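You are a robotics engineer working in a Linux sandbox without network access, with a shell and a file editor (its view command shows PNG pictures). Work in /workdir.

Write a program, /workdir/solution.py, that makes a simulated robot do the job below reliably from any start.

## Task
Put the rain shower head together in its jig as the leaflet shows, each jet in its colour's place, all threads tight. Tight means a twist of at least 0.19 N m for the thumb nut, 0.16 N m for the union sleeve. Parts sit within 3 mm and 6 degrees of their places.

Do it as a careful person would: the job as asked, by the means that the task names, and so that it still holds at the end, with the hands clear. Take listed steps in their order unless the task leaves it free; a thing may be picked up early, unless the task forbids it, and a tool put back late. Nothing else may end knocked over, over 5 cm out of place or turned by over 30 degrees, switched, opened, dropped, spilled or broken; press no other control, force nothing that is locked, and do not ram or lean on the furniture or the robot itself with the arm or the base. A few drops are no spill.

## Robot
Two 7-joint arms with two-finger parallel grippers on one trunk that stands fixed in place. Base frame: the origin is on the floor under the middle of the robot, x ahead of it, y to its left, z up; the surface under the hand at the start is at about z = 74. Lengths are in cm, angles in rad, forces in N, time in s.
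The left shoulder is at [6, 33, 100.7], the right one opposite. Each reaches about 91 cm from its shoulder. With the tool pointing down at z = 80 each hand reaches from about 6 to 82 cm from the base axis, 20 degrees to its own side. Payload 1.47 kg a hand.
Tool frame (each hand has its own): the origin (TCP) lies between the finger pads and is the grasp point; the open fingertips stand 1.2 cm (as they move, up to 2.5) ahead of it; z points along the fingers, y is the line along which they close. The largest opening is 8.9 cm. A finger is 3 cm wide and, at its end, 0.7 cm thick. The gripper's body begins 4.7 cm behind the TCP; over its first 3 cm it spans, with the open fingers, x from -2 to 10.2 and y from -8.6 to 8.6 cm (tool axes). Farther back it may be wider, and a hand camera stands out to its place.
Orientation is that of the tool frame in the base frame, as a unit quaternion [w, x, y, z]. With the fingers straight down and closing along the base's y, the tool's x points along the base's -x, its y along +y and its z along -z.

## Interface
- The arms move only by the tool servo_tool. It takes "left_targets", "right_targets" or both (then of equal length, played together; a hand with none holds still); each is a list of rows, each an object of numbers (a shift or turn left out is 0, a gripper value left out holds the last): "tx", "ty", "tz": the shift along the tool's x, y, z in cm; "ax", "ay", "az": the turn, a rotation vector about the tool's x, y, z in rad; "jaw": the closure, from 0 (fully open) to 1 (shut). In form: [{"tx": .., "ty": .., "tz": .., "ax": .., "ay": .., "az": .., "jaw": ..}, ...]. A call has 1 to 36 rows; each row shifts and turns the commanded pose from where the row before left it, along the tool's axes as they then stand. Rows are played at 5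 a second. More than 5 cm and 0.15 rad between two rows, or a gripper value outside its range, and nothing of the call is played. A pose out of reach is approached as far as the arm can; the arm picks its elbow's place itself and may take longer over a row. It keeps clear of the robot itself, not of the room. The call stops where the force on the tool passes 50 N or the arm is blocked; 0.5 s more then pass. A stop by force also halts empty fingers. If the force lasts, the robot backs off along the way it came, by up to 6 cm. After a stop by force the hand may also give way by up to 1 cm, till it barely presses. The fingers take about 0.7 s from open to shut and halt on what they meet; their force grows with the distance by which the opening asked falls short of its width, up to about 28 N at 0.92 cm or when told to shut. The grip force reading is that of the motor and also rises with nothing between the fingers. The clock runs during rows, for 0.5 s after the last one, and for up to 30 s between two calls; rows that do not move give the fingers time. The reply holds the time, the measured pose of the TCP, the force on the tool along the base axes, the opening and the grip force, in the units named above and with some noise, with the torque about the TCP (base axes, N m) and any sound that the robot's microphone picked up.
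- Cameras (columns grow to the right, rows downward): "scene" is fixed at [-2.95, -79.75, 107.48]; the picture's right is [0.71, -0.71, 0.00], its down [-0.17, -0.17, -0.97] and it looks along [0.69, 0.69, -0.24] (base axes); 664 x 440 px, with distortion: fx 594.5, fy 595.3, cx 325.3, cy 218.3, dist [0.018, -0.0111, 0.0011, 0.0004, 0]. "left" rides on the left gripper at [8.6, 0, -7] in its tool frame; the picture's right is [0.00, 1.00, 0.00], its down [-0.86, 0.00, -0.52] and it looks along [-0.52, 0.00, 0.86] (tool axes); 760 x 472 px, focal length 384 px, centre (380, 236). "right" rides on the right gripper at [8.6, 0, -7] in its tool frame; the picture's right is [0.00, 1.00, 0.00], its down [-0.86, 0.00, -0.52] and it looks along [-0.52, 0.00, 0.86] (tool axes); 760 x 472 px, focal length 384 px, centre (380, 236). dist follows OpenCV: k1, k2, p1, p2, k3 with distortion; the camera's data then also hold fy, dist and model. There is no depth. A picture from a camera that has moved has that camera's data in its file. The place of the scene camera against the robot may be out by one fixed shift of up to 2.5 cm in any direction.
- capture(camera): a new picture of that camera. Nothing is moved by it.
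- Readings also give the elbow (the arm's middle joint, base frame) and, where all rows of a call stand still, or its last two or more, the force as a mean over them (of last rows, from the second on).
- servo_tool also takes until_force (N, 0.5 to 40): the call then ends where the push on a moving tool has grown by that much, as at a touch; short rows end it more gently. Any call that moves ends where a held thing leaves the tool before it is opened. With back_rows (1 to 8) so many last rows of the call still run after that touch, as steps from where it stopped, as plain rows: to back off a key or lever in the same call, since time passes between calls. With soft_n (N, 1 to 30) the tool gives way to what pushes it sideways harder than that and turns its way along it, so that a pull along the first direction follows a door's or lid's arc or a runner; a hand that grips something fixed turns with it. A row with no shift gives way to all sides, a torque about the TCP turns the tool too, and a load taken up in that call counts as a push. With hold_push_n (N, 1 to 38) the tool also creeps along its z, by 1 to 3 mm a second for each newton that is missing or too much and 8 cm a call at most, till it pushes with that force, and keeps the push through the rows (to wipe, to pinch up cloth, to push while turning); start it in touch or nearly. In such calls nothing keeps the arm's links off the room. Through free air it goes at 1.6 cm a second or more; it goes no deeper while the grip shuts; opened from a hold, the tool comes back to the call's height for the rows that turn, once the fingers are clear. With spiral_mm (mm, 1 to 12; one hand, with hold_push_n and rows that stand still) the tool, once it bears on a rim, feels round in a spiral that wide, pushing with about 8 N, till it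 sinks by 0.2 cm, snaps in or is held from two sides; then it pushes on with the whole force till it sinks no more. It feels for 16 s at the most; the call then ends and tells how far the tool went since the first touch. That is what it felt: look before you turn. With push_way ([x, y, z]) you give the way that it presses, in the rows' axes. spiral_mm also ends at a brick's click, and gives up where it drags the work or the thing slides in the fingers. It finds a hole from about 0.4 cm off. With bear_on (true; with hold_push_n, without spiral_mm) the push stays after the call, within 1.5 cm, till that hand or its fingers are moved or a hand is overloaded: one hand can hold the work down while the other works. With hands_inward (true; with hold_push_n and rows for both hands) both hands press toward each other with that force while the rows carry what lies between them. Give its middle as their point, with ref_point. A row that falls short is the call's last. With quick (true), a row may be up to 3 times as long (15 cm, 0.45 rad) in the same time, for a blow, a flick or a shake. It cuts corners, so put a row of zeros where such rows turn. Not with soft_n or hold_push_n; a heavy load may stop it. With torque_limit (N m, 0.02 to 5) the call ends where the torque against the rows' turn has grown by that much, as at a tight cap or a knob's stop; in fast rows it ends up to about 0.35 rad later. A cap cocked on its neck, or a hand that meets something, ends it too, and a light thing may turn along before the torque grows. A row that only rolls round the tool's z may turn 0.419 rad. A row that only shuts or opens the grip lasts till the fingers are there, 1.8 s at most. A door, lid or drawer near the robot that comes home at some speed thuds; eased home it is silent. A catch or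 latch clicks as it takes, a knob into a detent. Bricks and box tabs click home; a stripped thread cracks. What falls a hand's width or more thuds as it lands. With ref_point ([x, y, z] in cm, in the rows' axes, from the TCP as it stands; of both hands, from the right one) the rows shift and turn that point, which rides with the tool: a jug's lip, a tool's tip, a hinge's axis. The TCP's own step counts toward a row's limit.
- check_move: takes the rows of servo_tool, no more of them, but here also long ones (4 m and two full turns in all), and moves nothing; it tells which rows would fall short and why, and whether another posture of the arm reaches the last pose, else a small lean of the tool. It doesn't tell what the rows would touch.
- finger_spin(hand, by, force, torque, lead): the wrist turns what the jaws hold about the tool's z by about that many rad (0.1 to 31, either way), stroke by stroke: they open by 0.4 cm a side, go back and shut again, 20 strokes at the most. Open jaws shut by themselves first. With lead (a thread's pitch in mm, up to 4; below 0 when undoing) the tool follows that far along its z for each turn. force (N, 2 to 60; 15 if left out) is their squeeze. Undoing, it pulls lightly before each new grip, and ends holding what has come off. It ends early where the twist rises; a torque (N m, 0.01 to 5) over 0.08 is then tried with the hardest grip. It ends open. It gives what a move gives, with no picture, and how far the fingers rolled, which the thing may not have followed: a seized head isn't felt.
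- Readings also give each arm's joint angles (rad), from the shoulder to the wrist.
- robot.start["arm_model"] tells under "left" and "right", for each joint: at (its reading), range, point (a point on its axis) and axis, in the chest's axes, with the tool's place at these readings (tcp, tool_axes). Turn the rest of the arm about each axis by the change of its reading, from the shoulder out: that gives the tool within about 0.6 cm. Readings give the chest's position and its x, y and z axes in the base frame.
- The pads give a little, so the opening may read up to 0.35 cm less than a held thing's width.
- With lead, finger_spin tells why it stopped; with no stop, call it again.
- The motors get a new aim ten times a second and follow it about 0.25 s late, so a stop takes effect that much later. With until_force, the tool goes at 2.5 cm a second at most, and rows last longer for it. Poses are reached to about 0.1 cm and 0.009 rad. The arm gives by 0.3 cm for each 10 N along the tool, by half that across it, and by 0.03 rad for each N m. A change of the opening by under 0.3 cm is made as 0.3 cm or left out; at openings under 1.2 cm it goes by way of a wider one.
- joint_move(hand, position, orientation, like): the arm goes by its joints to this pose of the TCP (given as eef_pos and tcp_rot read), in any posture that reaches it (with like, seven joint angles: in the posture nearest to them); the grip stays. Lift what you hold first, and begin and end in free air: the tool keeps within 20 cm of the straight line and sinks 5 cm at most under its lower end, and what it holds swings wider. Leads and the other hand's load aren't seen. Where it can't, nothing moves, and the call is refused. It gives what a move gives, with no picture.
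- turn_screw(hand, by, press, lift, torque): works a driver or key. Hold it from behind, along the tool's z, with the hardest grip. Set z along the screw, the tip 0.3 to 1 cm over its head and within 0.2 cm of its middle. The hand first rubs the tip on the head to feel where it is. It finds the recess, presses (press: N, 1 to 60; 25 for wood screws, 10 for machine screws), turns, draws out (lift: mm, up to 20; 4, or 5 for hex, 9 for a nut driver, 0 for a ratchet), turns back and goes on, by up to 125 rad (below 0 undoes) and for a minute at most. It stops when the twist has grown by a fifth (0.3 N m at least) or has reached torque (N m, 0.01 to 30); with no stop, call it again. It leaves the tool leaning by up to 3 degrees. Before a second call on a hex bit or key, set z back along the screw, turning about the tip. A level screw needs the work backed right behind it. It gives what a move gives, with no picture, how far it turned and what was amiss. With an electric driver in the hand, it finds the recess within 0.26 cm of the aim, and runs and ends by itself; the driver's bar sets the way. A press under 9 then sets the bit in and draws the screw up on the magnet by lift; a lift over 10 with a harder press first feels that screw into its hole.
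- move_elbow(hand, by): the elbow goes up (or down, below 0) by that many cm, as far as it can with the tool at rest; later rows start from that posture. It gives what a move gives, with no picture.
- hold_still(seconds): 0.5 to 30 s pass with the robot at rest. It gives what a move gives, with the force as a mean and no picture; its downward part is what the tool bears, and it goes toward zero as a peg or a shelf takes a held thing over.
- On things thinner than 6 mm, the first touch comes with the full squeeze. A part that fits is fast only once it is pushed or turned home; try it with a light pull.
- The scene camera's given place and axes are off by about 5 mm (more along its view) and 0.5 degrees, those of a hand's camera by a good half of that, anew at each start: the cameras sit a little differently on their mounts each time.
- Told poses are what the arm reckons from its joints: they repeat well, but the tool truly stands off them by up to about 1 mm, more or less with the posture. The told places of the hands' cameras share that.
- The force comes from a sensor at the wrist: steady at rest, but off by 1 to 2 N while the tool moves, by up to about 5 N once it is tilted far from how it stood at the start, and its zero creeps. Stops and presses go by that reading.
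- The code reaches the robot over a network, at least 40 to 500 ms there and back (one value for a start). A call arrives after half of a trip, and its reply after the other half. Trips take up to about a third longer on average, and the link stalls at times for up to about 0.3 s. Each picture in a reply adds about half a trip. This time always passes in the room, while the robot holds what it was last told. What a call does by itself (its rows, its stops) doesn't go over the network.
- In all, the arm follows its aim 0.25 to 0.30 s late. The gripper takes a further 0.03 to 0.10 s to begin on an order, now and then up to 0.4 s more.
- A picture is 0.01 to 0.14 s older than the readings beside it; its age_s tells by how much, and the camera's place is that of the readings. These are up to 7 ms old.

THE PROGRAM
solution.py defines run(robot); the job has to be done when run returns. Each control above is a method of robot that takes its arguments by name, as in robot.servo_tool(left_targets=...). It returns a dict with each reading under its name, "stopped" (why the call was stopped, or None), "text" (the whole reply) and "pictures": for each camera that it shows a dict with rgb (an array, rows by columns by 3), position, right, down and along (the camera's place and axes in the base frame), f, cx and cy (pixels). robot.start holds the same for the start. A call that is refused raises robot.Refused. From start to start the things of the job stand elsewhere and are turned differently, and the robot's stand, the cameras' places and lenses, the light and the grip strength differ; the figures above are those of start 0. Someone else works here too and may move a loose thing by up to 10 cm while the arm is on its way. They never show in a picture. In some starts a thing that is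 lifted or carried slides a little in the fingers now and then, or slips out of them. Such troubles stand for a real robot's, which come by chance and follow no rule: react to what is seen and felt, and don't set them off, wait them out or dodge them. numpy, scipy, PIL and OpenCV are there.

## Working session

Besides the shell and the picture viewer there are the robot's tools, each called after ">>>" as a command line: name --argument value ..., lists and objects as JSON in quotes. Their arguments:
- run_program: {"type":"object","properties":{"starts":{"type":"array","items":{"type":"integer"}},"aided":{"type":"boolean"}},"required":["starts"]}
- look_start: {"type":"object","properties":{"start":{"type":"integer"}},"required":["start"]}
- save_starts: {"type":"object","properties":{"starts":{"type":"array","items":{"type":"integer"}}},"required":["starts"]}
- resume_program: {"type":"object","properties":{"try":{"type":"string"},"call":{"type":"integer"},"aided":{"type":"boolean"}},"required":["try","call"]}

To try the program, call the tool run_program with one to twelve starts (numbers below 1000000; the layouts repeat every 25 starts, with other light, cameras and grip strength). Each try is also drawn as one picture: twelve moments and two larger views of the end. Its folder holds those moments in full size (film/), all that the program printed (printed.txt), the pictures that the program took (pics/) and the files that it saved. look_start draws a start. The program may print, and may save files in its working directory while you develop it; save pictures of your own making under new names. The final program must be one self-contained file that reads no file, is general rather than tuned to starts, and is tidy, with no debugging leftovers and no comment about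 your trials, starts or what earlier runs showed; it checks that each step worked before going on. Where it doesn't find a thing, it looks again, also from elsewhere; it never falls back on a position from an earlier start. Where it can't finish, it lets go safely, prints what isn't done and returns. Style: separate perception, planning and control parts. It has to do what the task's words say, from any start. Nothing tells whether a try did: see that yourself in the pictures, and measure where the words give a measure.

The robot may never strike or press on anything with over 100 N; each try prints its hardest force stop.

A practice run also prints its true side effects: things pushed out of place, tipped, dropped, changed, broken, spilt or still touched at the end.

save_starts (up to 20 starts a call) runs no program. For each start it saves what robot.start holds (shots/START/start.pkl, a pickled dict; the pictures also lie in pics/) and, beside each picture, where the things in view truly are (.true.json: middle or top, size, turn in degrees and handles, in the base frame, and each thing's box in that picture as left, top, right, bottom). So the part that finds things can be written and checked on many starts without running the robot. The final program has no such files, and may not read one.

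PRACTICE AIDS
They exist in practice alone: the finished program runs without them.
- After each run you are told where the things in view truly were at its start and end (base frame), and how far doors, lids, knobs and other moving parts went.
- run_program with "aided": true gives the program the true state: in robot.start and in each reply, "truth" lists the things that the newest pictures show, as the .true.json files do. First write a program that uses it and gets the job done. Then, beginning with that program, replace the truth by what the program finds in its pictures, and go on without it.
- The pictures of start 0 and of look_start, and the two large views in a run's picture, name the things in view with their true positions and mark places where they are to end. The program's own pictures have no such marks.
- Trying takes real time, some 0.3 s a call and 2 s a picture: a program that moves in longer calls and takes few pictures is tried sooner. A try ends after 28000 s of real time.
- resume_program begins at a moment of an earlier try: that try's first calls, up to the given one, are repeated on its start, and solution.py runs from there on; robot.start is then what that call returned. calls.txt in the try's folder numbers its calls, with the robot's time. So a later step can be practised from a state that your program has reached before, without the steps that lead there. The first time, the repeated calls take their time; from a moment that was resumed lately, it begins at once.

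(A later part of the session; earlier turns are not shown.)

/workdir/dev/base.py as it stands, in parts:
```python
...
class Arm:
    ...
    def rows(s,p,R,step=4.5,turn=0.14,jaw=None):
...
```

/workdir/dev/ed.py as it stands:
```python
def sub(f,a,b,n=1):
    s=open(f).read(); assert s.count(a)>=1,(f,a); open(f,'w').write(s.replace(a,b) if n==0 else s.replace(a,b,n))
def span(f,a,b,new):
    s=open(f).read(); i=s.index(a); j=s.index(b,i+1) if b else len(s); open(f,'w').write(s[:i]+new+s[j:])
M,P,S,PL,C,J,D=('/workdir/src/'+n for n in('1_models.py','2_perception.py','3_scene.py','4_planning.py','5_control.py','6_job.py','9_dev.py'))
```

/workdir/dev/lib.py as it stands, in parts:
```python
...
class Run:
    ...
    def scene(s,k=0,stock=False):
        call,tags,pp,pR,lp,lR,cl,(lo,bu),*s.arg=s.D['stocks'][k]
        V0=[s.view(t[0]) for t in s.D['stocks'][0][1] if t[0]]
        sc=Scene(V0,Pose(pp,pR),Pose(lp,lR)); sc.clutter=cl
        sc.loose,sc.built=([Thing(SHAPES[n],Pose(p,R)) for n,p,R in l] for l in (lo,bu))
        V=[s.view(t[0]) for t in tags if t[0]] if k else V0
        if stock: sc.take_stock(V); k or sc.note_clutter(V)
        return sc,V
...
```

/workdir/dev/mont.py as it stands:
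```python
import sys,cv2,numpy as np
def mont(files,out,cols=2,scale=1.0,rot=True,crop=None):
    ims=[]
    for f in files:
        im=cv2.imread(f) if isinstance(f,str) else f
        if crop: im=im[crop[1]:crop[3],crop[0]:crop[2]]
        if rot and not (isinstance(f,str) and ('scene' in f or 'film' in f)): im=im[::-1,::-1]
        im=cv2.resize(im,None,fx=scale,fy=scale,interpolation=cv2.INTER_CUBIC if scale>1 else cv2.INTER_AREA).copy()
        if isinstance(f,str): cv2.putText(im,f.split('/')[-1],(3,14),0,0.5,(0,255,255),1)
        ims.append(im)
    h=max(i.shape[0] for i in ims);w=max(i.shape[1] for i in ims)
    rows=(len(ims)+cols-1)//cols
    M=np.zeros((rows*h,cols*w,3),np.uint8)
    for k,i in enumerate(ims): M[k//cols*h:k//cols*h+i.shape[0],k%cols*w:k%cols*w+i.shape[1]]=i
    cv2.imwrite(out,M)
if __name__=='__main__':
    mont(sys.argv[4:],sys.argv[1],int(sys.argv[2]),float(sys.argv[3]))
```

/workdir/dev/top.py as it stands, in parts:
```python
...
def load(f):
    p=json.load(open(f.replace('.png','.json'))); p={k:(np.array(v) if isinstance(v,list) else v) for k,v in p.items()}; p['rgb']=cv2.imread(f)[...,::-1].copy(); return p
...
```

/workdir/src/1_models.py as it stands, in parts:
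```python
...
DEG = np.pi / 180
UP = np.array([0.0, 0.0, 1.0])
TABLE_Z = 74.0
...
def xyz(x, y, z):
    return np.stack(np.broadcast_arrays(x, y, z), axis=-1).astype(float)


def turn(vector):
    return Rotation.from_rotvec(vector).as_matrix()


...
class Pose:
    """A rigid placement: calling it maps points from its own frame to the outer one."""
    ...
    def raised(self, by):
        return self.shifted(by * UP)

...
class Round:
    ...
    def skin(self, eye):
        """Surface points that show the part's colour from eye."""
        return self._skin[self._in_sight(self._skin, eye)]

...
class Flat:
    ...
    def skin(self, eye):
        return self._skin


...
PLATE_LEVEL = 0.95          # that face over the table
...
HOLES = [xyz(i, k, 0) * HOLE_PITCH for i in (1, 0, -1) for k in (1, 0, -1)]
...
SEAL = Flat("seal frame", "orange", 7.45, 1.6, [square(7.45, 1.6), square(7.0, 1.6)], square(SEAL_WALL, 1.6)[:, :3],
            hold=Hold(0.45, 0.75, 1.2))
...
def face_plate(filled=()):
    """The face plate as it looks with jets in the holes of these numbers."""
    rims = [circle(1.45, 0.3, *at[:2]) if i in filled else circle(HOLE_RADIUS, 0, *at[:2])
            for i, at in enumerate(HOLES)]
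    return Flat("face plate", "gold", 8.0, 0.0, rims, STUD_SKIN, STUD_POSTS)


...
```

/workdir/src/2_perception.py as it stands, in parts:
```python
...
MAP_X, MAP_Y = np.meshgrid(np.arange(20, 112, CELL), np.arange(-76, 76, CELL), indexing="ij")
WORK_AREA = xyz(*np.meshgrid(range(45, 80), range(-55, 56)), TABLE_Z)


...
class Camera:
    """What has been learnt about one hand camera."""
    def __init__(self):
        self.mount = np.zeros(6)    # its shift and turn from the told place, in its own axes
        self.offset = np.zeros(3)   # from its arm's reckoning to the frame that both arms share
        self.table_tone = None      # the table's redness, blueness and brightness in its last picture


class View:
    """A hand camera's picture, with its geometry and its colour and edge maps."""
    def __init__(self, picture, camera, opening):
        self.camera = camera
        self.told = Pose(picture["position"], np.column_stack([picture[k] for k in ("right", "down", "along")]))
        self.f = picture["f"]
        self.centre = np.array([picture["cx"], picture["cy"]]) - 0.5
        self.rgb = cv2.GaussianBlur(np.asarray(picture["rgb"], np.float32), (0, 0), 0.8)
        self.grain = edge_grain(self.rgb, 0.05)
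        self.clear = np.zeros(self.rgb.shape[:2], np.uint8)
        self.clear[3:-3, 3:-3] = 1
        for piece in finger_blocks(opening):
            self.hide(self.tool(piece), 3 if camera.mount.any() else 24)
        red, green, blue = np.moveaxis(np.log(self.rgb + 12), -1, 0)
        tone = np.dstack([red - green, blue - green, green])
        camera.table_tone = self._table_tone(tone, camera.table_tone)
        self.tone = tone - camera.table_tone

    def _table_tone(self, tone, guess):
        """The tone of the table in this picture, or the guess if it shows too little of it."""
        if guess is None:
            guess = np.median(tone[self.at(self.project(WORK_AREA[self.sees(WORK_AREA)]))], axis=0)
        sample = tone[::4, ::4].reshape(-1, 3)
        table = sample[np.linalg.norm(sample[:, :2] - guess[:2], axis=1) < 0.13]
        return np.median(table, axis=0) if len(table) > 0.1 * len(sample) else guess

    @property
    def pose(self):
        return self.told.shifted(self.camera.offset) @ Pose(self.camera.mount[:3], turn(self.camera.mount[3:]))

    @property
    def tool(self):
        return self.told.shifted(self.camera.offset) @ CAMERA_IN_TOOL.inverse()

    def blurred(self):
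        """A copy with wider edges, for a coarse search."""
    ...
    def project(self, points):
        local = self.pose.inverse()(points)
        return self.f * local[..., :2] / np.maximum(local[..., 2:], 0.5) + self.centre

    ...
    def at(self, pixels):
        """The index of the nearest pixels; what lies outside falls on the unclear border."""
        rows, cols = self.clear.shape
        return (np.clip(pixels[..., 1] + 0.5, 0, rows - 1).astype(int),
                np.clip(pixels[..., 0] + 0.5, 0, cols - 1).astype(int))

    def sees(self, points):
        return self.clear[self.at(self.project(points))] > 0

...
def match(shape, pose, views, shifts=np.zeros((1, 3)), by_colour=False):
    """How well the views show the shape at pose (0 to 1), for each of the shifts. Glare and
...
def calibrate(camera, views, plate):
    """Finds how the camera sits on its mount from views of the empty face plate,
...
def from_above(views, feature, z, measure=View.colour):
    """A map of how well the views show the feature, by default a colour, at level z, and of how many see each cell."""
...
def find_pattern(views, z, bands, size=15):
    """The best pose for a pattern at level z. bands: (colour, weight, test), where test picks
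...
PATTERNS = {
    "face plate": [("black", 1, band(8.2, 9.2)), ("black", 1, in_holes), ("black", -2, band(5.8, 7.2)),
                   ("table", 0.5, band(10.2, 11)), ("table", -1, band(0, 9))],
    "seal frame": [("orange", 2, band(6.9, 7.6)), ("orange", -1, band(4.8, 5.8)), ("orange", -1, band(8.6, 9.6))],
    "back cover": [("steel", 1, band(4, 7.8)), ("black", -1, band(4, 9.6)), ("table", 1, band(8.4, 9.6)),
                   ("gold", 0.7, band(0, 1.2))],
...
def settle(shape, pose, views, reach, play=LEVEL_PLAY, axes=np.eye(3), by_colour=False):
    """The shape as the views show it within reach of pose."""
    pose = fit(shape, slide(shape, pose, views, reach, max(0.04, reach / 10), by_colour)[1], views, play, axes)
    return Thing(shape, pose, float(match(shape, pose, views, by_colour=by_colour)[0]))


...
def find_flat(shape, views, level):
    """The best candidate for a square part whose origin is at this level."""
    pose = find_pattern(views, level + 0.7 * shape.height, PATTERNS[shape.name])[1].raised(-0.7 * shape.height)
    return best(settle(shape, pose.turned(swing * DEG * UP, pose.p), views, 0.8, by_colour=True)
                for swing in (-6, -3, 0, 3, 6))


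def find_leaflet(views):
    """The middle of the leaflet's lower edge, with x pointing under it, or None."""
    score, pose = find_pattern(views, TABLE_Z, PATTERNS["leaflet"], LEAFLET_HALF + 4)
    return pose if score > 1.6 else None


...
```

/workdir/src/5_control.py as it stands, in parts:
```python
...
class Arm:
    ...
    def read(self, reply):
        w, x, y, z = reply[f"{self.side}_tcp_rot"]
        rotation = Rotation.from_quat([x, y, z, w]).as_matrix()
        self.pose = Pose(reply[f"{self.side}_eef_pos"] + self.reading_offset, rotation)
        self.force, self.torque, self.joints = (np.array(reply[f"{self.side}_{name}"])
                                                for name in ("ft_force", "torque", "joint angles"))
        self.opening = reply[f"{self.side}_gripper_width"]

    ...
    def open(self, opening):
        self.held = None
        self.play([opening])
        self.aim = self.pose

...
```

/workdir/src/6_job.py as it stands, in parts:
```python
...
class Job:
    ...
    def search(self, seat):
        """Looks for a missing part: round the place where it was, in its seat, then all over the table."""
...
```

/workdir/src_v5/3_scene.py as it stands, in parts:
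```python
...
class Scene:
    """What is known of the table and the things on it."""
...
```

View /workdir/runs/030_start405/film.png

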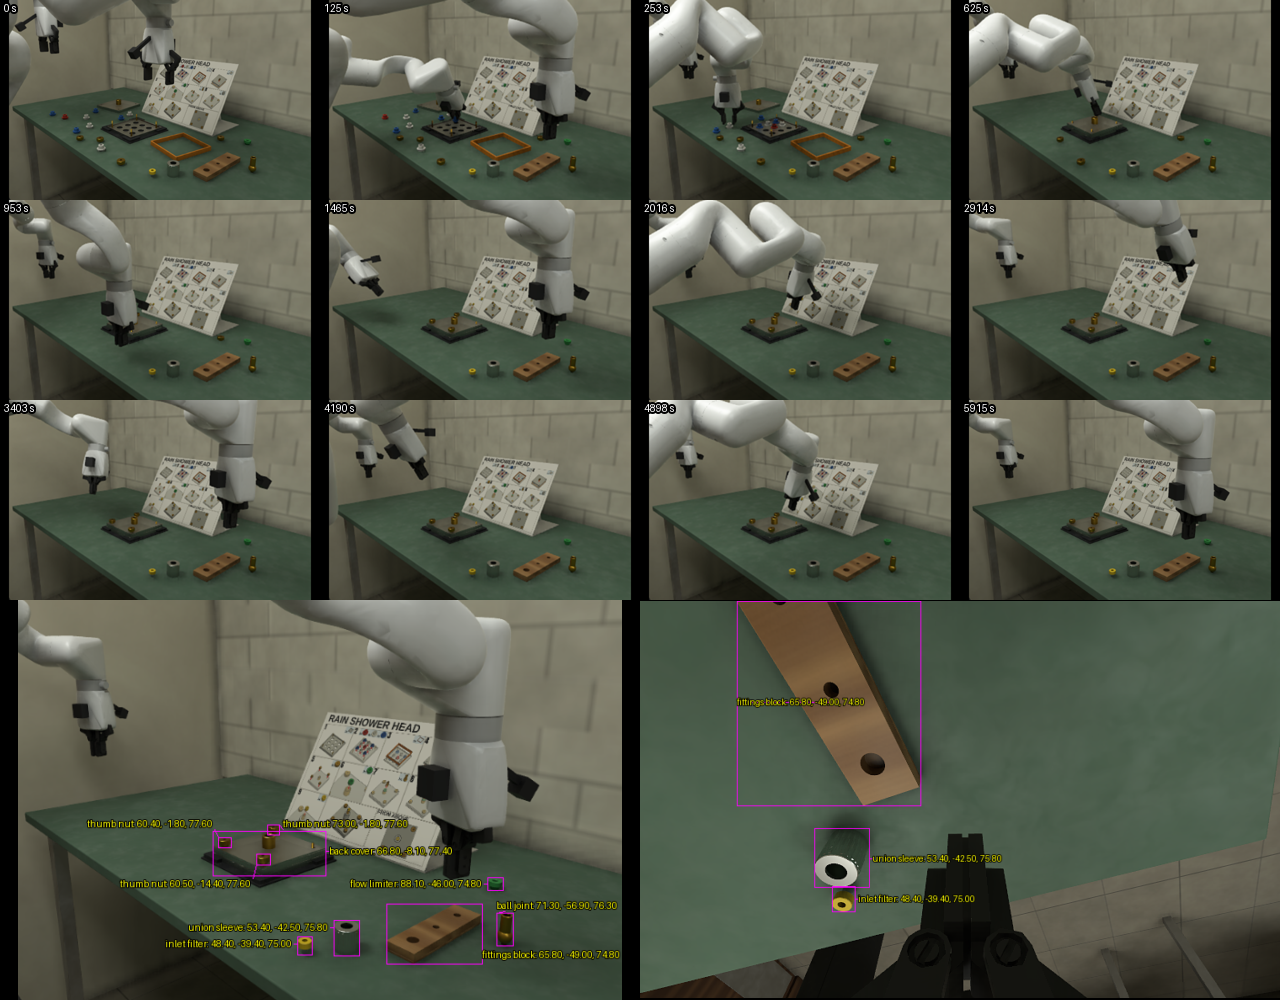

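```bash
cd /workdir && python3 - <<'E'
import cv2,glob,numpy as np
f=sorted(glob.glob('runs/030_start405/film/*.png'))
T=[]
for k in (0,4,5,6,7,11):
    i=cv2.imread(f[k]); print(i.shape); t=i[90:360,270:620].copy(); t=cv2.resize(t,None,fx=1.2,fy=1.2); cv2.putText(t,f[k].split('/')[-1],(2,14),0,0.5,(0,255,255)); T.append(t)
cv2.imwrite('/tmp/m.png',np.vstack([np.hstack(T[:3]),np.hstack(T[3:])]))
E
grep -n capture runs/030_start405/calls.txt | awk '$2>1000 && $2<1800{printf "%s@%s ",$1,$2}' | sed 's/[0-9]*://g'; ls runs/030_start405/pics | grep png | sort -n | awk -F_ '$1>700 && $1<1130' | tr '\n' ' ' | sed 's/.png//g;s/_right/r/g;s/_left/l/g'
```

```text
(400, 640, 3)
(400, 640, 3)
(400, 640, 3)
(400, 640, 3)
(400, 640, 3)
(400, 640, 3)
520@1002.0 523@1011.4 526@1017.1 529@1023.9 533@1039.9 536@1045.2 539@1049.9 541@1057.0 543@1059.8 545@1062.6 549@1070.3 554@1082.6 557@1089.3 559@1092.2 561@1095.1 566@1108.7 568@1111.3 570@1114.4 572@1116.8 574@1119.7 577@1126.5 579@1129.1 584@1140.9 586@1143.3 588@1146.2 592@1155.2 596@1161.3 599@1166.6 607@1178.6 610@1182.2 613@1187.9 650@1285.0 653@1290.4 656@1295.8 660@1306.5 663@1310.0 666@1313.5 669@1322.2 672@1325.5 675@1329.2 679@1343.9 682@1349.2 685@1353.9 688@1363.9 691@1369.9 694@1375.8 696@1385.8 698@1388.5 700@1391.4 702@1394.1 705@1399.8 707@1402.5 709@1405.3 711@1408.0 714@1416.3 716@1419.0 718@1421.8 720@1424.3 722@1427.2 725@1433.7 727@1436.3 729@1439.2 731@1441.7 733@1444.5 739@1460.0 742@1465.1 745@1470.4 749@1480.4 754@1491.7 757@1498.3 760@1512.2 763@1516.1 766@1519.4 769@1527.9 772@1532.6 775@1538.0 779@1553.1 784@1565.7 788@1575.5 792@1592.2 795@1598.9 797@1601.8 801@1608.5 804@1614.5 809@1627.2 811@1630.0 813@1632.7 818@1647.1 821@1652.2 823@1654.8 825@1657.6 827@1660.2 831@1670.3 833@1672.9 835@1675.8 837@1678.3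 839@1681.1 845@1696.1 848@1701.2 851@1706.4 855@1716.4 858@1721.5 861@1727.7 864@1741.9 867@1745.9 870@1749.4 873@1757.7 876@1762.2 879@1767.5 883@1782.6 888@1795.2 707r 710r 713r 717l 720l 723l 727l 730l 733l 737r 740r 743r 746r 749r 752r 754r 756r 759r 761r 764l 766l 768l 770l 773r 775r 777r 779r 781r 784l 786l 788l 790l 792l 798l 802l 805l 809r 814r 817r 820r 823r 826r 829r 832r 835r 840r 845r 849r 853r 856r 858r 862r 865l 870l 872l 875l 880r 883r 885r 887r 889r 893l 895l 897l 899l 901l 907l 910l 913l 917r 921r 924r 927r 930r 933r 936r 939r 942r 946r 951r 955r 960r 963r 965r 969r 972l 974l 976l 978l 983r 986r 988r 990r 995r 998l 1000l 1002l 1004l 1006l 1013l 1016l 1022l 1026r 1029r 1032r 1035r 1038r 1041r 1044r 1047r 1050r 1054r 1059r 1062r 1066r 1069r 1071r 1075r 1078l 1080l 1082l 1084l 1089r 1092r 1094r 1096r 1101r 1105l 1107l 1109l 1111l 1113l 1119l 1124l 1128l 
```

View /tmp/m.png

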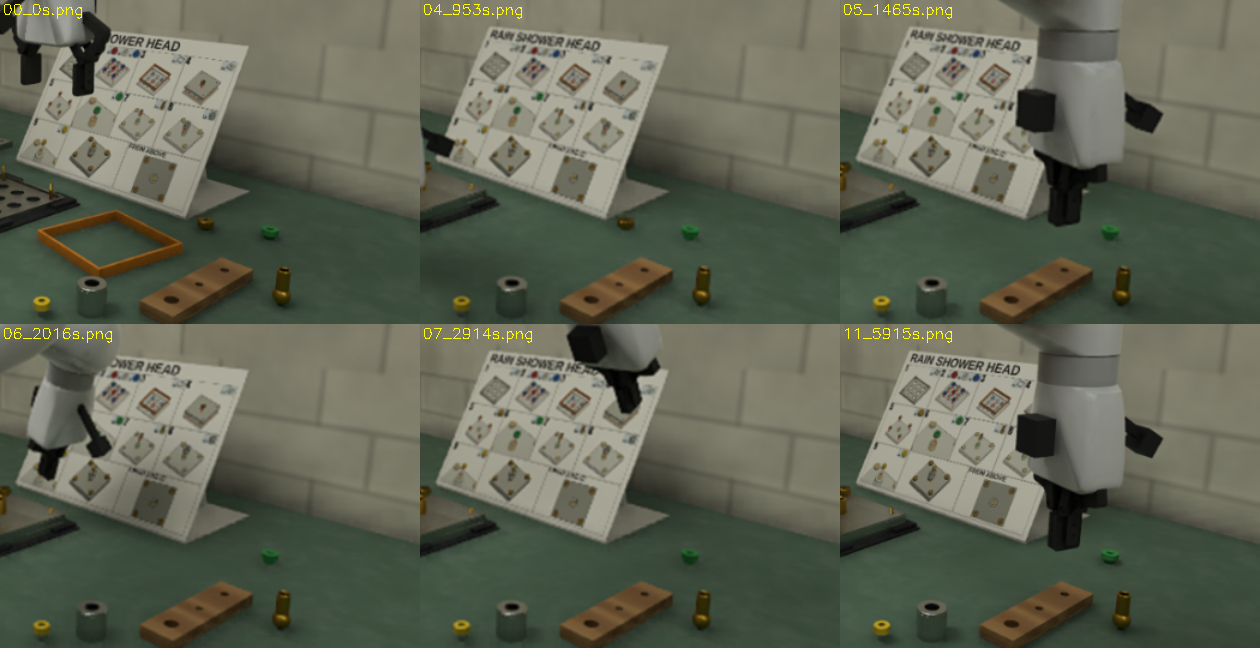

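```bash
cd /workdir && wc -l runs/030_start405/calls.txt; sed -n '1,12p' runs/030_start405/calls.txt; python3 - <<'E'
import cv2,glob,numpy as np,json,os
d='runs/030_start405'
f=sorted((x for x in glob.glob(d+'/pics/*.png') if not os.path.basename(x).startswith('000')),key=lambda f:int(os.path.basename(f).split('_')[0]))
c=[l.split() for l in open(d+'/calls.txt') if 'capture' in l]
print(len(f),len(c))
T=[]
for x,l in zip(f,c):
    if 925<float(l[1])<1065:
        j=json.load(open(x[:-3]+'json')); print(os.path.basename(x),l[:2],j['position'],j['along'])
        t=cv2.resize(cv2.imread(x)[::-1,::-1],(430,267),interpolation=cv2.INTER_AREA); cv2.putText(t,os.path.basename(x)+' '+l[1],(2,14),0,0.5,(0,255,255)); T.append(t)
T=(T+[T[0]*0]*12)[:12]
cv2.imwrite('/tmp/m.png',np.vstack([np.hstack(T[k:k+3]) for k in range(0,12,3)]))
E
```

```text
2802 runs/030_start405/calls.txt
1 2.5 s servo_tool
2 7.6 s joint_move
3 14.2 s servo_tool
4 17.1 s servo_tool
5 17.2 s capture
6 19.3 s servo_tool
7 19.5 s capture
8 21.8 s servo_tool
9 21.9 s capture
10 24.1 s servo_tool
11 24.2 s capture
12 26.2 s servo_tool
842 842
541_right.png ['490', '944.8'] [54.23, -27.66, 88.37] [-0.5187, 0.0026, -0.855]
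545_right.png ['494', '950.5'] [54.55, -27.81, 83.71] [-0.5134, -0.0028, -0.8582]
553_right.png ['501', '960.8'] [64.56, -26.16, 94.0] [-0.7574, -0.0037, -0.653]
556_right.png ['504', '965.5'] [41.85, -35.86, 101.03] [0.1197, 0.2058, -0.9712]
559_right.png ['507', '970.8'] [32.62, -17.51, 93.96] [0.6515, -0.3833, -0.6547]
563_right.png ['511', '983.4'] [55.81, -51.46, 87.95] [0.6516, 0.3799, -0.6566]
568_right.png ['516', '995.2'] [57.51, -42.97, 95.0] [0.2084, -0.1226, -0.9703]
572_right.png ['520', '1002.0'] [72.1, -41.92, 87.93] [-0.6531, -0.3812, -0.6543]
576_right.png ['523', '1011.4'] [69.89, -16.24, 89.01] [0.0009, 0.7569, -0.6535]
579_right.png ['526', '1017.1'] [63.53, -10.55, 96.12] [0.2059, 0.1175, -0.9715]
582_right.png ['529', '1023.9'] [61.79, -2.05, 89.01] [0.6574, -0.3805, -0.6504]
586_right.png ['533', '1039.9'] [55.82, -22.78, 89.16] [0.3733, 0.6553, -0.6567]
589_right.png ['536', '1045.2'] [54.08, -10.82, 96.2] [0.2098, -0.1206, -0.9703]
592_right.png ['539', '1049.9'] [68.66, -9.79, 89.15] [-0.6567, -0.3799, -0.6515]
594_right.png ['541', '1057.0'] [51.08, -16.74, 111.34] [-0.0171, -0.0016, -0.9999]
596_right.png ['543', '1059.8'] [74.08, -16.74, 111.34] [-0.0179, -0.0017, -0.9998]
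598_right.png ['545', '1062.6'] [76.11, -43.75, 111.32] [-0.0179, -0.0009, -0.9998]
```

View /tmp/m.png

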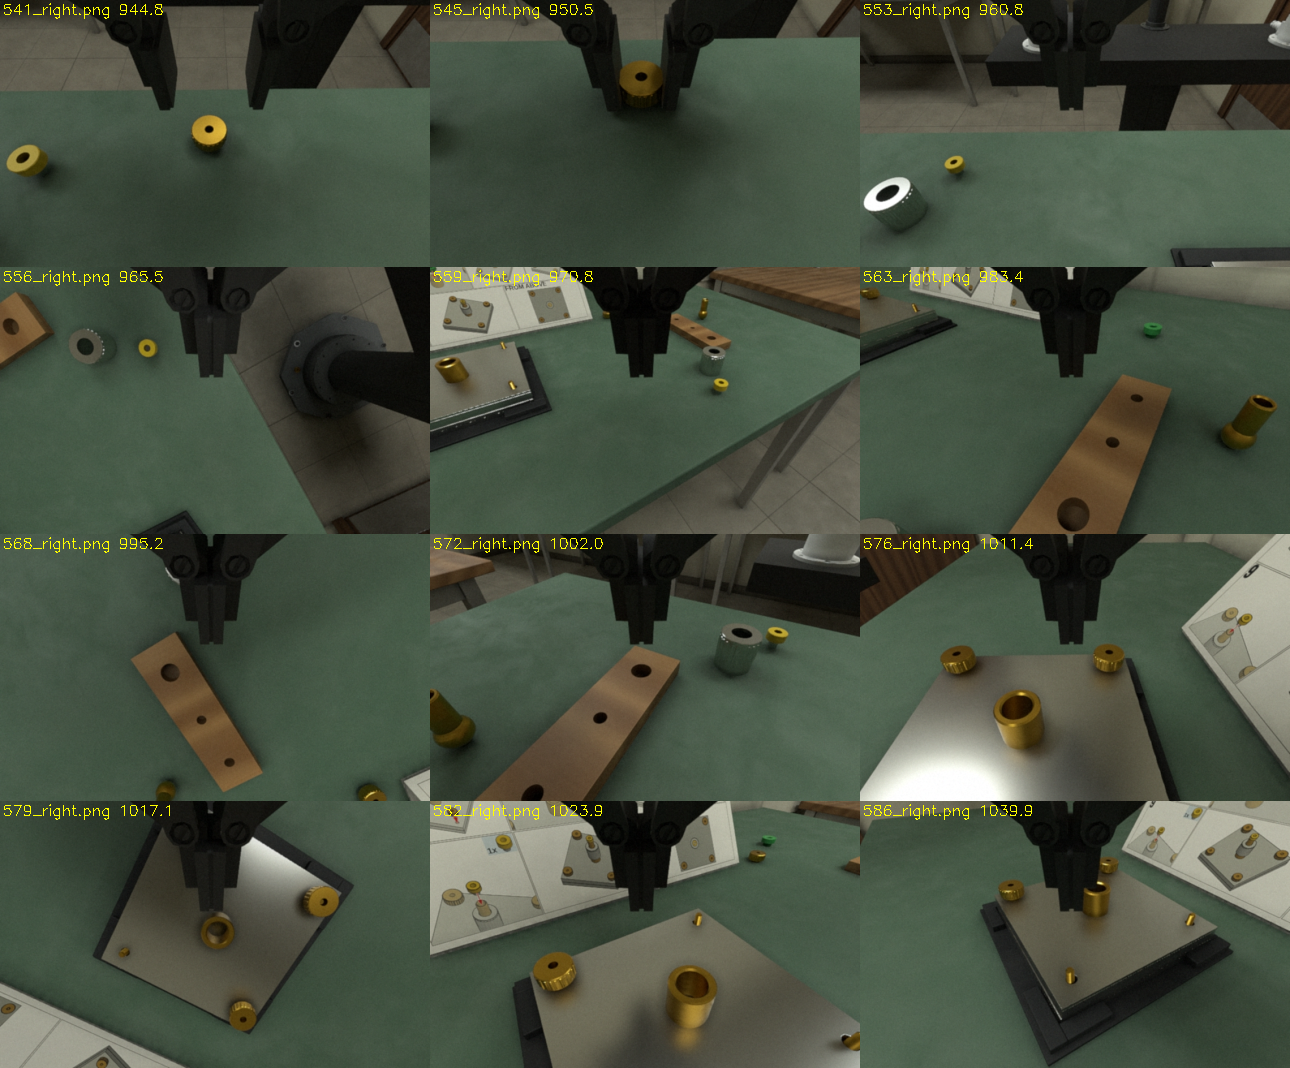

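```bash
cd /workdir && python3 - <<'E'
import cv2,glob,numpy as np,json,os
z=cv2.imread('runs/030_start405/pics/556_right.png')[::-1,::-1][150:217,470:578]
z=(255*(cv2.resize(z,(430,267),interpolation=cv2.INTER_CUBIC)/255.)**0.5).astype(np.uint8)
d='runs/030_start423'
f=sorted((x for x in glob.glob(d+'/pics/*.png')),key=lambda f:int(os.path.basename(f).split('_')[0]))
T=[z]
for x in f[:11]:
    t=cv2.resize(cv2.imread(x)[::-1,::-1],(430,267),interpolation=cv2.INTER_AREA); cv2.putText(t,os.path.basename(x),(2,14),0,0.5,(0,255,255)); T.append(t)
cv2.imwrite('/tmp/m.png',np.vstack([np.hstack(T[k:k+3]) for k in range(0,12,3)]))
print([os.path.basename(x) for x in f[:40]])
E
```

```text
['000_scene.png', '000_left.png', '000_right.png', '007_right.png', '010_right.png', '012_right.png', '015_right.png', '019_left.png', '021_left.png', '024_left.png', '026_left.png', '030_left.png', '034_left.png', '038_left.png', '042_left.png', '048_right.png', '052_right.png', '055_right.png', '059_right.png', '063_right.png', '067_right.png', '070_right.png', '076_left.png', '080_left.png', '083_left.png', '087_left.png', '091_left.png', '095_left.png', '107_left.png', '111_left.png', '115_left.png', '119_left.png', '128_left.png', '131_left.png', '135_left.png', '139_left.png', '149_left.png', '152_left.png', '156_left.png', '160_left.png']
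```

View /tmp/m.png

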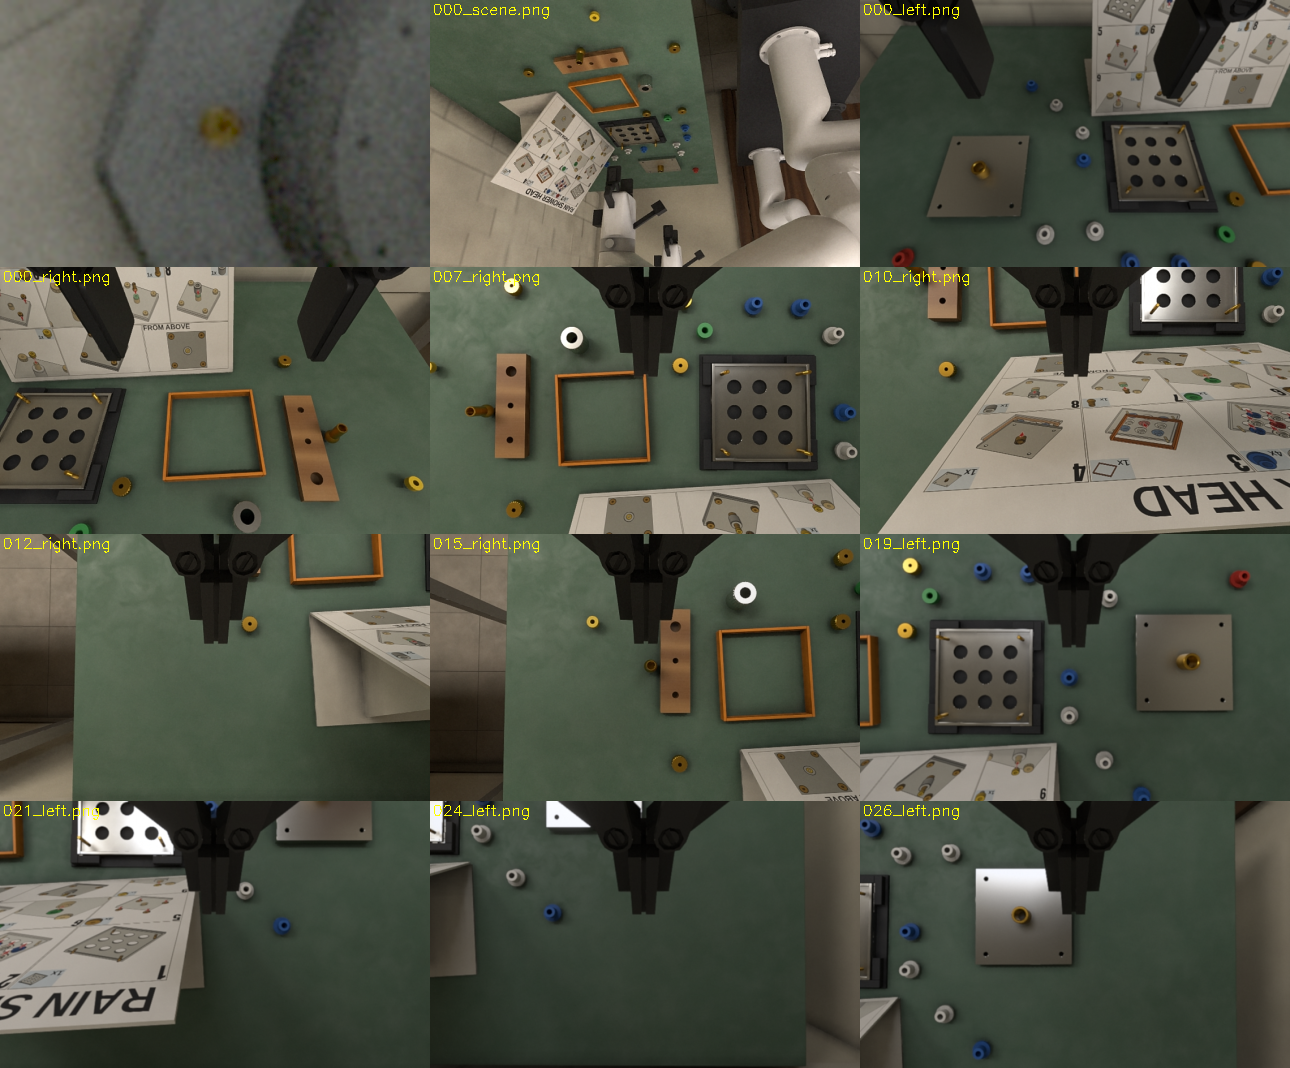

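```bash
cd /workdir && cat >> dev/lib.py <<'E'
class Clean:
    """A run of the clean build: redoes the bearings from its pictures."""
    def __init__(s,name):
        s.d='/workdir/runs/'+name; s.cams={k:Camera() for k in('right','left')}
        s.files=sorted((f for f in glob.glob(s.d+'/pics/*.png') if not os.path.basename(f).startswith('000')),key=lambda f:int(os.path.basename(f).split('_')[0]))
        V=s.V=[View(load(f'{s.d}/pics/000_{k}.png'),s.cams[k],8.89) for k in('right','left')]+[s.view(i) for i in range(8)]
        plate,s.leaflet=find_flat(face_plate(),V,TABLE_Z+PLATE_LEVEL),find_leaflet(V); s.score=plate.score
        plate=plate.pose.raised(TABLE_Z+PLATE_LEVEL-plate.pose.p[2]); s.scene=Scene(V,plate,s.leaflet); s.own=[]
        for k,i in(('left',8),('right',12)):
            close=[s.view(j) for j in range(i,i+4)]; far=[v for v in V if v.camera is s.cams[k] and v.sees(plate(HOLES)).all()]
            own=calibrate(s.cams[k],close+far,plate); s.own.append(match(face_plate(),own,close)[0]); s.cams[k].offset=plate.p-own.p; s.scene.plate=Pose(plate.p,own.R)
    def view(s,i,op=0):
        f=s.files[i]; return View(load(f),s.cams['left' if 'left' in f else 'right'],op)
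E
python3 - <<'E'
exec(open('/workdir/dev/lib.py').read())
r=Clean('030_start423'); V=r.V
print(find_pattern(V,TABLE_Z+1.12,PATTERNS['seal frame'])[0]); t=find_flat(SEAL,V,TABLE_Z); print(t.pose.p,t.score)
t=settle(SEAL,Pose([52.8,-24,74],turn(3*DEG*UP)),V,0.8,by_colour=True); print(t.pose.p,t.score)
m=from_above(V,'orange',TABLE_Z+1.12)[0][::-1,::-1][110:200,130:350]
cv2.imwrite('/tmp/m.png',cv2.resize((m*255).astype(np.uint8),None,fx=3,fy=3,interpolation=0))
E
```

```text
0.41943333
[ 53.04 -23.21  73.95] 0.2999895080440165
[ 53.04 -23.21  73.95] 0.29998950804401003
```

View /tmp/m.png

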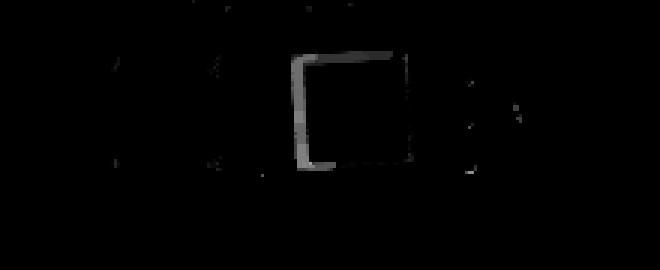

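```bash
cd /workdir && python3 - <<'E'
exec(open('/workdir/dev/lib.py').read())
r=Clean('030_start423'); V=r.V; print(r.score,r.own,r.scene.plate.p,r.leaflet.p,[ (c.mount,c.offset) for c in r.cams.values()])
P=Pose([52.8,-24,74],turn(3*DEG*UP))
for v in V+[r.view(i) for i in (16,17,18)]:
    t=settle(SEAL,P,[v],0.8); pts=t.pose(SEAL.skin(0)); ok=v.sees(pts)
    red,green,blue=np.moveaxis(np.log(v.rgb+12),-1,0); tt=np.array([red-green,blue-green,green])[:,9,9]-v.tone[9,9]
    if ok.sum()>5: print('L' if v.camera is r.cams['left'] else 'R',tt,ok.sum(),np.median(v.tone[v.at(v.project(pts[ok]))],0),t.pose.p,round(t.score,2))
    else: print(tt)
E
```

```text
0.506732394840644 [np.float64(0.7881614492234552), np.float64(0.8017246241228744)] [52.04  2.32 74.95] [97.6 34.8 74. ] [(array([ 0.1 , -0.12,  0.27, -0.01, -0.  , -0.01]), array([ 0.08,  0.24, -0.04])), (array([ 0.02,  0.2 , -0.09,  0.  , -0.  , -0.  ]), array([ 0.27,  0.19, -0.04]))]
R [ 0.05 -0.15  4.6 ] 96 [ 0.42 -0.68  0.2 ] [ 52.96 -23.65  73.99] 0.78
L [-0.15 -0.16  4.31] 50 [ 0.58 -0.49  0.35] [ 53.03 -23.64  74.  ] 0.96
R [ 0.05 -0.11  4.52] 83 [ 0.41 -0.64  0.29] [ 53.06 -23.65  74.  ] 0.78
R [ 0.06 -0.09  5.07] 19 [ 0.38 -0.53 -0.97] [ 53.57 -23.68  74.  ] 0.45
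R [ 0.08 -0.14  4.7 ] 39 [ 0.37 -0.56  0.17] [ 53.11 -23.75  74.  ] 0.78
R [ 0.08 -0.14  4.6 ] 96 [ 0.39 -0.67  0.11] [ 53.09 -23.71  74.01] 0.78
L [-0.15 -0.16  4.45] 29 [ 0.57 -0.46  0.31] [ 53.03 -23.58  74.  ] 0.9
L [-0.14 -0.18  4.3 ] 18 [ 0.54 -0.33  0.53] [ 53.08 -23.54  74.  ] 0.55
[-0.15 -0.17  4.27]
[-0.15 -0.16  4.39]
R [ 0.05 -0.13  3.88] 92 [ 0.41 -0.56  0.97] [ 53.06 -23.71  73.96] 0.8
R [ 0.05 -0.09  3.89] 87 [ 0.44 -0.8   0.86] [ 53.17 -23.7   74.01] 0.78
R [ 0.05 -0.1   5.17] 81 [ 0.44 -0.81 -0.35] [ 53.05 -23.7   73.99] 0.78
```

```bash
cd /workdir && cat > /tmp/t1.py <<'E'
exec(open('/workdir/dev/lib.py').read())
import re
seen=set(); rows=[]
WA=xyz(*np.meshgrid(range(40, 80), range(-55, 56)), TABLE_Z)
for d in glob.glob('shots/*')+glob.glob('runs/*'):
    n=int(re.findall(r'\d+',d)[-1]) if 'shots' in d else int(re.search(r'start(\d+)',d).group(1))
    if n in seen or not os.path.exists(d+'/pics/000_left.png') or not re.search(r'(start|/)\d+$',d): continue
    seen.add(n)
    for k in('left','right'):
        c=Camera(); v=View(load(f'{d}/pics/000_{k}.png'),c,8.89); tone=v.tone+c.table_tone
        s=tone[v.at(v.project(WA[v.sees(WA)]))]; g=s[:,0]+0.5*s[:,1]
        e=np.median(s[g<np.quantile(g,0.3)],0)
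        a=tone[::4,::4].reshape(-1,3); ga=a[:,0]+0.5*a[:,1]; e2=np.median(a[ga<np.quantile(ga,0.2)],0)
        m=np.linalg.norm(a[:,:2]-e[:2],axis=1)<0.13; f=np.median(a[m],0)
        rows.append((n,k,len(s),np.mean(np.linalg.norm(s[:,:2]-f[:2],axis=1)<0.1),m.mean(),np.linalg.norm((e-f)[:2]),np.linalg.norm((e2-f)[:2]),np.linalg.norm((c.table_tone-f)[:2]),*f[:2]))
print(len(rows))
for key,rev in((2,0),(3,0),(4,0),(5,1),(6,1),(7,1)):
    print(key,[(r[0],r[1][0],round(float(r[key]),2)) for r in sorted(rows,key=lambda r:r[key],reverse=bool(rev))[:6]])
print(np.percentile([r[-2:] for r in rows],[0,5,50,95,100],axis=0).T)
E
python3 /tmp/t1.py; nproc
```

```text
220
2 [(424, 'l', 1044.0), (303, 'r', 1620.0), (105, 'l', 1663.0), (124, 'l', 1666.0), (405, 'r', 1674.0), (312, 'r', 1763.0)]
3 [(423, 'r', 0.53), (23, 'l', 0.54), (123, 'r', 0.55), (23, 'r', 0.55), (423, 'l', 0.55), (123, 'l', 0.57)]
4 [(424, 'l', 0.24), (105, 'l', 0.33), (27, 'l', 0.4), (13, 'r', 0.41), (17, 'r', 0.41), (113, 'r', 0.42)]
5 [(309, 'l', 0.02), (121, 'l', 0.02), (405, 'l', 0.02), (4, 'l', 0.02), (11, 'l', 0.02), (419, 'l', 0.02)]
6 [(309, 'l', 0.02), (119, 'l', 0.02), (121, 'l', 0.02), (301, 'r', 0.02), (419, 'l', 0.02), (312, 'r', 0.02)]
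7 [(423, 'r', 0.19), (419, 'l', 0.0), (405, 'l', 0.0), (119, 'l', 0.0), (166, 'r', 0.0), (313, 'l', 0.0)]
[[-0.26 -0.21 -0.15 -0.09 -0.02]
 [-0.3  -0.27 -0.21 -0.16 -0.12]]
2
```

```bash
cd /workdir && cat > /tmp/t2.py <<'E'
exec(open('/workdir/dev/lib.py').read())
for d in sys.argv[1:]:
    f=sorted((f for f in glob.glob(d+'/pics/*.png') if 'scene' not in f),key=lambda f:int(os.path.basename(f).split('_')[0]))[:130]
    for k in('left','right'):
        c=Camera(); T=[]
        for x in f:
            if k in x: View(load(x),c,3); T.append(c.table_tone[:2])
        T=np.array(T); e=T-T[0]; print(d[-3:],k[0],len(T),T[0],'min',e.min(0),'max',e.max(0),'med',np.median(e,0))
E
(python3 /tmp/t2.py runs/029_start211 runs/029_start214 runs/030_start400 > /tmp/o1 & python3 /tmp/t2.py runs/030_start424 runs/030_start422 runs/029_start206 > /tmp/o2; wait); cat /tmp/o1 /tmp/o2
```

```text
211 l 62 [-0.14 -0.22] min [-0. -0.] max [0.02 0.02] med [0.02 0.01]
211 r 62 [-0.02 -0.29] min [0. 0.] max [0.03 0.03] med [0.02 0.02]
214 l 51 [-0.14 -0.26] min [ 0.   -0.01] max [0.03 0.02] med [0.01 0.01]
214 r 76 [-0.12 -0.24] min [0. 0.] max [0.03 0.03] med [0.02 0.01]
400 l 58 [-0.12 -0.25] min [ 0. -0.] max [0.03 0.02] med [0.02 0.01]
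400 r 72 [-0.07 -0.25] min [-0.01 -0.  ] max [0.03 0.03] med [0.02 0.02]
424 l 104 [-0.21 -0.17] min [-0. -0.] max [0.03 0.03] med [0.02 0.01]
424 r 26 [-0.26 -0.12] min [0. 0.] max [0.04 0.02] med [0.02 0.01]
422 l 71 [-0.14 -0.21] min [-0.   -0.01] max [0.03 0.02] med [0.02 0.01]
422 r 59 [-0.17 -0.19] min [-0.   -0.01] max [0.04 0.03] med [0.02 0.01]
206 l 91 [-0.12 -0.25] min [-0. -0.] max [0.03 0.03] med [0.02 0.01]
206 r 39 [-0.11 -0.22] min [0. 0.] max [0.03 0.02] med [0.01 0.01]
```

```bash
cd /workdir && python3 - <<'E'
exec(open('/workdir/dev/ed.py').read())
sub(P,'''WORK_AREA = xyz(*np.meshgrid(range(45, 80), range(-55, 56)), TABLE_Z)
''','')
sub(P,'''        self.table_tone = None      # the table's redness, blueness and brightness in its last picture
''','''        self.green = None           # the redness and blueness of the table in its first picture
        self.table_tone = None      # the same, with the brightness, in its last picture that showed enough table

    def note_table(self, tones):
        """Finds the table among the tones of a picture's pixels: it is the greenest large thing in the room."""
        if self.green is None:
            warmth = tones[:, 0] + 0.5 * tones[:, 1]
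            self.green = np.median(tones[warmth <= np.quantile(warmth, 0.2), :2], axis=0)
        table = tones[np.linalg.norm(tones[:, :2] - self.green, axis=1) < 0.13]
        if len(table) > 0.1 * len(tones) or self.table_tone is None:
            self.table_tone = np.median(table, axis=0)
''')
span(P,'''        camera.table_tone = self._table_tone(''','''    @property
    def pose(self):''','''        camera.note_table(tone[::4, ::4].reshape(-1, 3))
        self.tone = tone - camera.table_tone

''')
E
cat > /tmp/s1.py <<'E'
import glob,re,numpy as np
for d in sorted(glob.glob('/workdir/runs/0[12]*')):
    try: L=open(d+'/log.txt').read().split('\n')
    except: continue
    pick=None
    for i,l in enumerate(L):
        m=re.match(r' SEE #(\d+) pick(?: inhand\[.*?\])* ([a-z]+ [a-z]+) \[(.*?)\] tilt (\S+)',l)
        if m: pick=(m.group(2),np.array(m.group(3).split(),float),float(m.group(4))); t0=[x for x in L[i-3:i] if x.startswith('  #')][-1] if any(x.startswith('  #') for x in L[i-3:i]) else ''
        if 'it slipped out' in l and pick:
            s=[x for x in L[max(0,i-3):i] if x.startswith('  #')][-1]
            m=re.search(r'\[(\S+ \S+ \S+)\] \[ *(-?\d+) +(-?\d+)\]',s); h=np.array(m.group(1).split(),float)
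            m0=re.search(r'\[(\S+ \S+ \S+)\] \[ *(-?\d+) +(-?\d+)\]',t0); h0=np.array(m0.group(1).split(),float)
            at=pick[1]+h-h0; out=''
            for x in L[i:i+400]:
                m2=re.match(r' SEE #\d+ identify '+pick[0]+r' \[(.*?)\] tilt (\S+) yaw \S+ score (\S+)',x)
                if m2 and float(m2.group(3))>0.5: p=np.array(m2.group(1).split(),float); out=f'{(p-pick[1])[:2].round(1)} t{float(m2.group(2)):.0f}'; break
            print(d[-12:].replace('_start',' '),pick[0][-6:],'yaw',m0.group(2),m0.group(3),'hand moved',(h-h0).round(1),'lies',out)
E
python3 /tmp/s1.py | grep -v "cover\|frame"
```

```text
017 101 mb nut yaw -30 10 hand moved [ 1.  19.9  5.8] lies 
017 101 mb nut yaw 0 10 hand moved [-2.9 17.2  6. ] lies 
017 101 mb nut yaw 0 10 hand moved [-0.5 16.   3.5] lies 
017 101 mb nut yaw 0 10 hand moved [-0.6 16.6  3.4] lies 
017 101 mb nut yaw 0 10 hand moved [-0.4 15.9  3.5] lies 
017 101 mb nut yaw 0 10 hand moved [-0.4 15.8  3.5] lies 
017 103 mb nut yaw 15 0 hand moved [-0.1  0.1  5.2] lies 
017 105 mb nut yaw 45 20 hand moved [28.1  1.1  4.2] lies 
017 107 in jet yaw 0 0 hand moved [ 19.  -23.5   3.8] lies 
017 108 st jet yaw 30 0 hand moved [18.5  6.1  6.1] lies 
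020 110 imiter yaw 0 10 hand moved [ 0.3  0.  -5. ] lies [ 0.3 -1.3] t2
020 110  joint yaw -123 -28 hand moved [ 7.6 21.8  9.6] lies [ 9.7 21.2] t96
020 111 in jet yaw -15 20 hand moved [-0.  -0.   4.1] lies [0.4 0.5] t0
020 111 in jet yaw -15 20 hand moved [-0.   0.1  4.1] lies [0.5 0.2] t1
021 123  joint yaw 82 -28 hand moved [  6.3 -18.2  11.1] lies [ 18.1 -17. ] t96
023 101 in jet yaw 30 0 hand moved [14.9  6.2  5. ] lies [14.8  6.2] t0
023 101 in jet yaw 15 10 hand moved [16.4  8.4  6.1] lies [11.   5.7] t0
023 103 mb nut yaw -15 10 hand moved [1.1 1.3 5.1] lies [-0.4  3.9] t179
023 107 mb nut yaw -30 0 hand moved [ 0.4 -0.1  5.2] lies [ 6.9 -2.5] t0
023 107 mb nut yaw -15 10 hand moved [0.4 0.7 5.1] lies [-0.1  0. ] t0
023 141 in jet yaw 0 28 hand moved [ -0.5 -20.7   5.1] lies [ -0.4 -13.9] t1
024 101  joint yaw 0 0 hand moved [10.8 25.   8.1] lies [ 9.4 16.8] t96
024 141 mb nut yaw -30 20 hand moved [13.6 34.8  6.1] lies [11.4 29.6] t1
024 166 mb nut yaw -30 20 hand moved [15.2 38.9  6.3] lies [ 1.8 33.6] t1
024 166 filter yaw -30 20 hand moved [-4.5 32.2 10. ] lies [-0.3 18.9] t68
024 191 mb nut yaw 15 0 hand moved [0.4 6.8 6.4] lies [-7.6 -0.5] t91
024 191 mb nut yaw -30 20 hand moved [0.1 0.1 5.1] lies [0.3 6.2] t179
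026 107 mb nut yaw -30 0 hand moved [ 1.9 -0.3  5.3] lies [-3.2 -5.1] t179
026 107 mb nut yaw -45 0 hand moved [1.8 0.  5.4] lies [0.1 1.2] t0
026 141 in jet yaw 0 0 hand moved [1.6 1.4 6.1] lies [-0.1 -0.1] t0
026 211 in jet yaw -30 0 hand moved [ 1.2 -1.2  1.5] lies [-0.  -1.3] t1
029 107 sleeve yaw 0 10 hand moved [-1.5  4.3  6. ] lies [-0.8 -3.8] t91
029 141 mb nut yaw -30 20 hand moved [ 4.7 11.8  5.5] lies [2.6 9. ] t130
029 141 mb nut yaw -5 42 hand moved [-0.1  0.2  5.2] lies [-1.3 -3.3] t1
029 213 st jet yaw 0 20 hand moved [-0.  -0.   4.9] lies [-0.1 -0.1] t0
029 213 sleeve yaw -45 10 hand moved [4.4 3.5 7.3] lies [1.5 1.3] t0
029 213 sleeve yaw -30 10 hand moved [1.2 1.  5.8] lies [3.  2.3] t89
```

```bash
cd /workdir && python3 - <<'E'
import json,glob,collections
c=collections.Counter(); keys=collections.Counter(); ex={}
for f in glob.glob('shots/*/pics/*.true.json'):
    d=json.load(open(f)); keys.update(d.keys())
    for t in d['things']: c[t['name']]+=1; keys.update(t.keys()); ex[t['name']]=t
print(c,keys)
for k in ex:
    if 'plate' in k or 'jig' in k: print(ex[k])
E
for r in 024_start105 026_start105 024_start101 026_start204 029_start217; do grep "face plate" runs/$r/log.txt | grep locate | awk '{printf "%s %s, ",$6,$7}' | tr -d '['; grep " spigot " runs/$r/log.txt | grep locate| awk '{printf "S %s %s",$5,$6}'; echo; done
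```

```text
Counter({'mist jet': 744, 'rain jet': 741, 'thumb nut': 375, 'massage jet': 186, 'seal frame': 186, 'back cover': 186, 'flow limiter': 186, 'ball joint': 186, 'inlet filter': 186}) Counter({'name': 2976, 'centre': 2976, 'size': 2976, 'yaw': 2976, 'tilt': 2976, 'foot_top_z': 2976, 'box': 2472, 'time_s': 186, 'things': 186})
66.68 -7.72, 66.64 -7.72, 66.60 -7.73, 66.67 -7.70, 66.63 -7.72, 66.63 -7.72, 66.59 -7.83, 66.63 -7.77, 66.69 -7.82, 66.67 -7.83, 66.72 -7.90, 66.66 -7.91, 66.70 -7.91, S [66.69 -7.94
66.65 -7.72, 66.65 -7.73, 66.62 -7.73, 66.67 -7.72, 66.64 -7.73, 66.61 -7.85, 66.65 -7.79, 66.66 -7.83, 66.68 -7.91, 66.66 -7.86, 66.69 -7.90, S [66.69 -7.94
67.04 -7.88, 67.05 -7.88, 67.00 -7.92, 67.04 -7.87, 67.04 -7.87, 67.03 -7.90, 67.04 -7.90, 67.07 -7.87, 67.06 -7.92, 67.09 -7.93, 67.06 -7.76, S [67.13 -7.74
61.89 -3.19, 61.86 -3.25, 61.86 -3.23, 61.88 -3.23, 61.87 -3.26, 61.87 -3.23, 61.90 -3.25, 61.87 -3.23, 61.86 -3.22, 61.88 -3.26, 61.99 -3.41, S [61.92 -3.31
71.72 -3.19, 71.73 -3.17, 71.73 -3.19, 71.71 -3.15, 71.74 -3.19, 71.71 -3.16, 71.71 -3.15, 71.69 -3.16, 71.69 -3.19, 71.70 -3.17, 71.67 -3.18, 71.69 -3.32, S [71.66 -3.32
```

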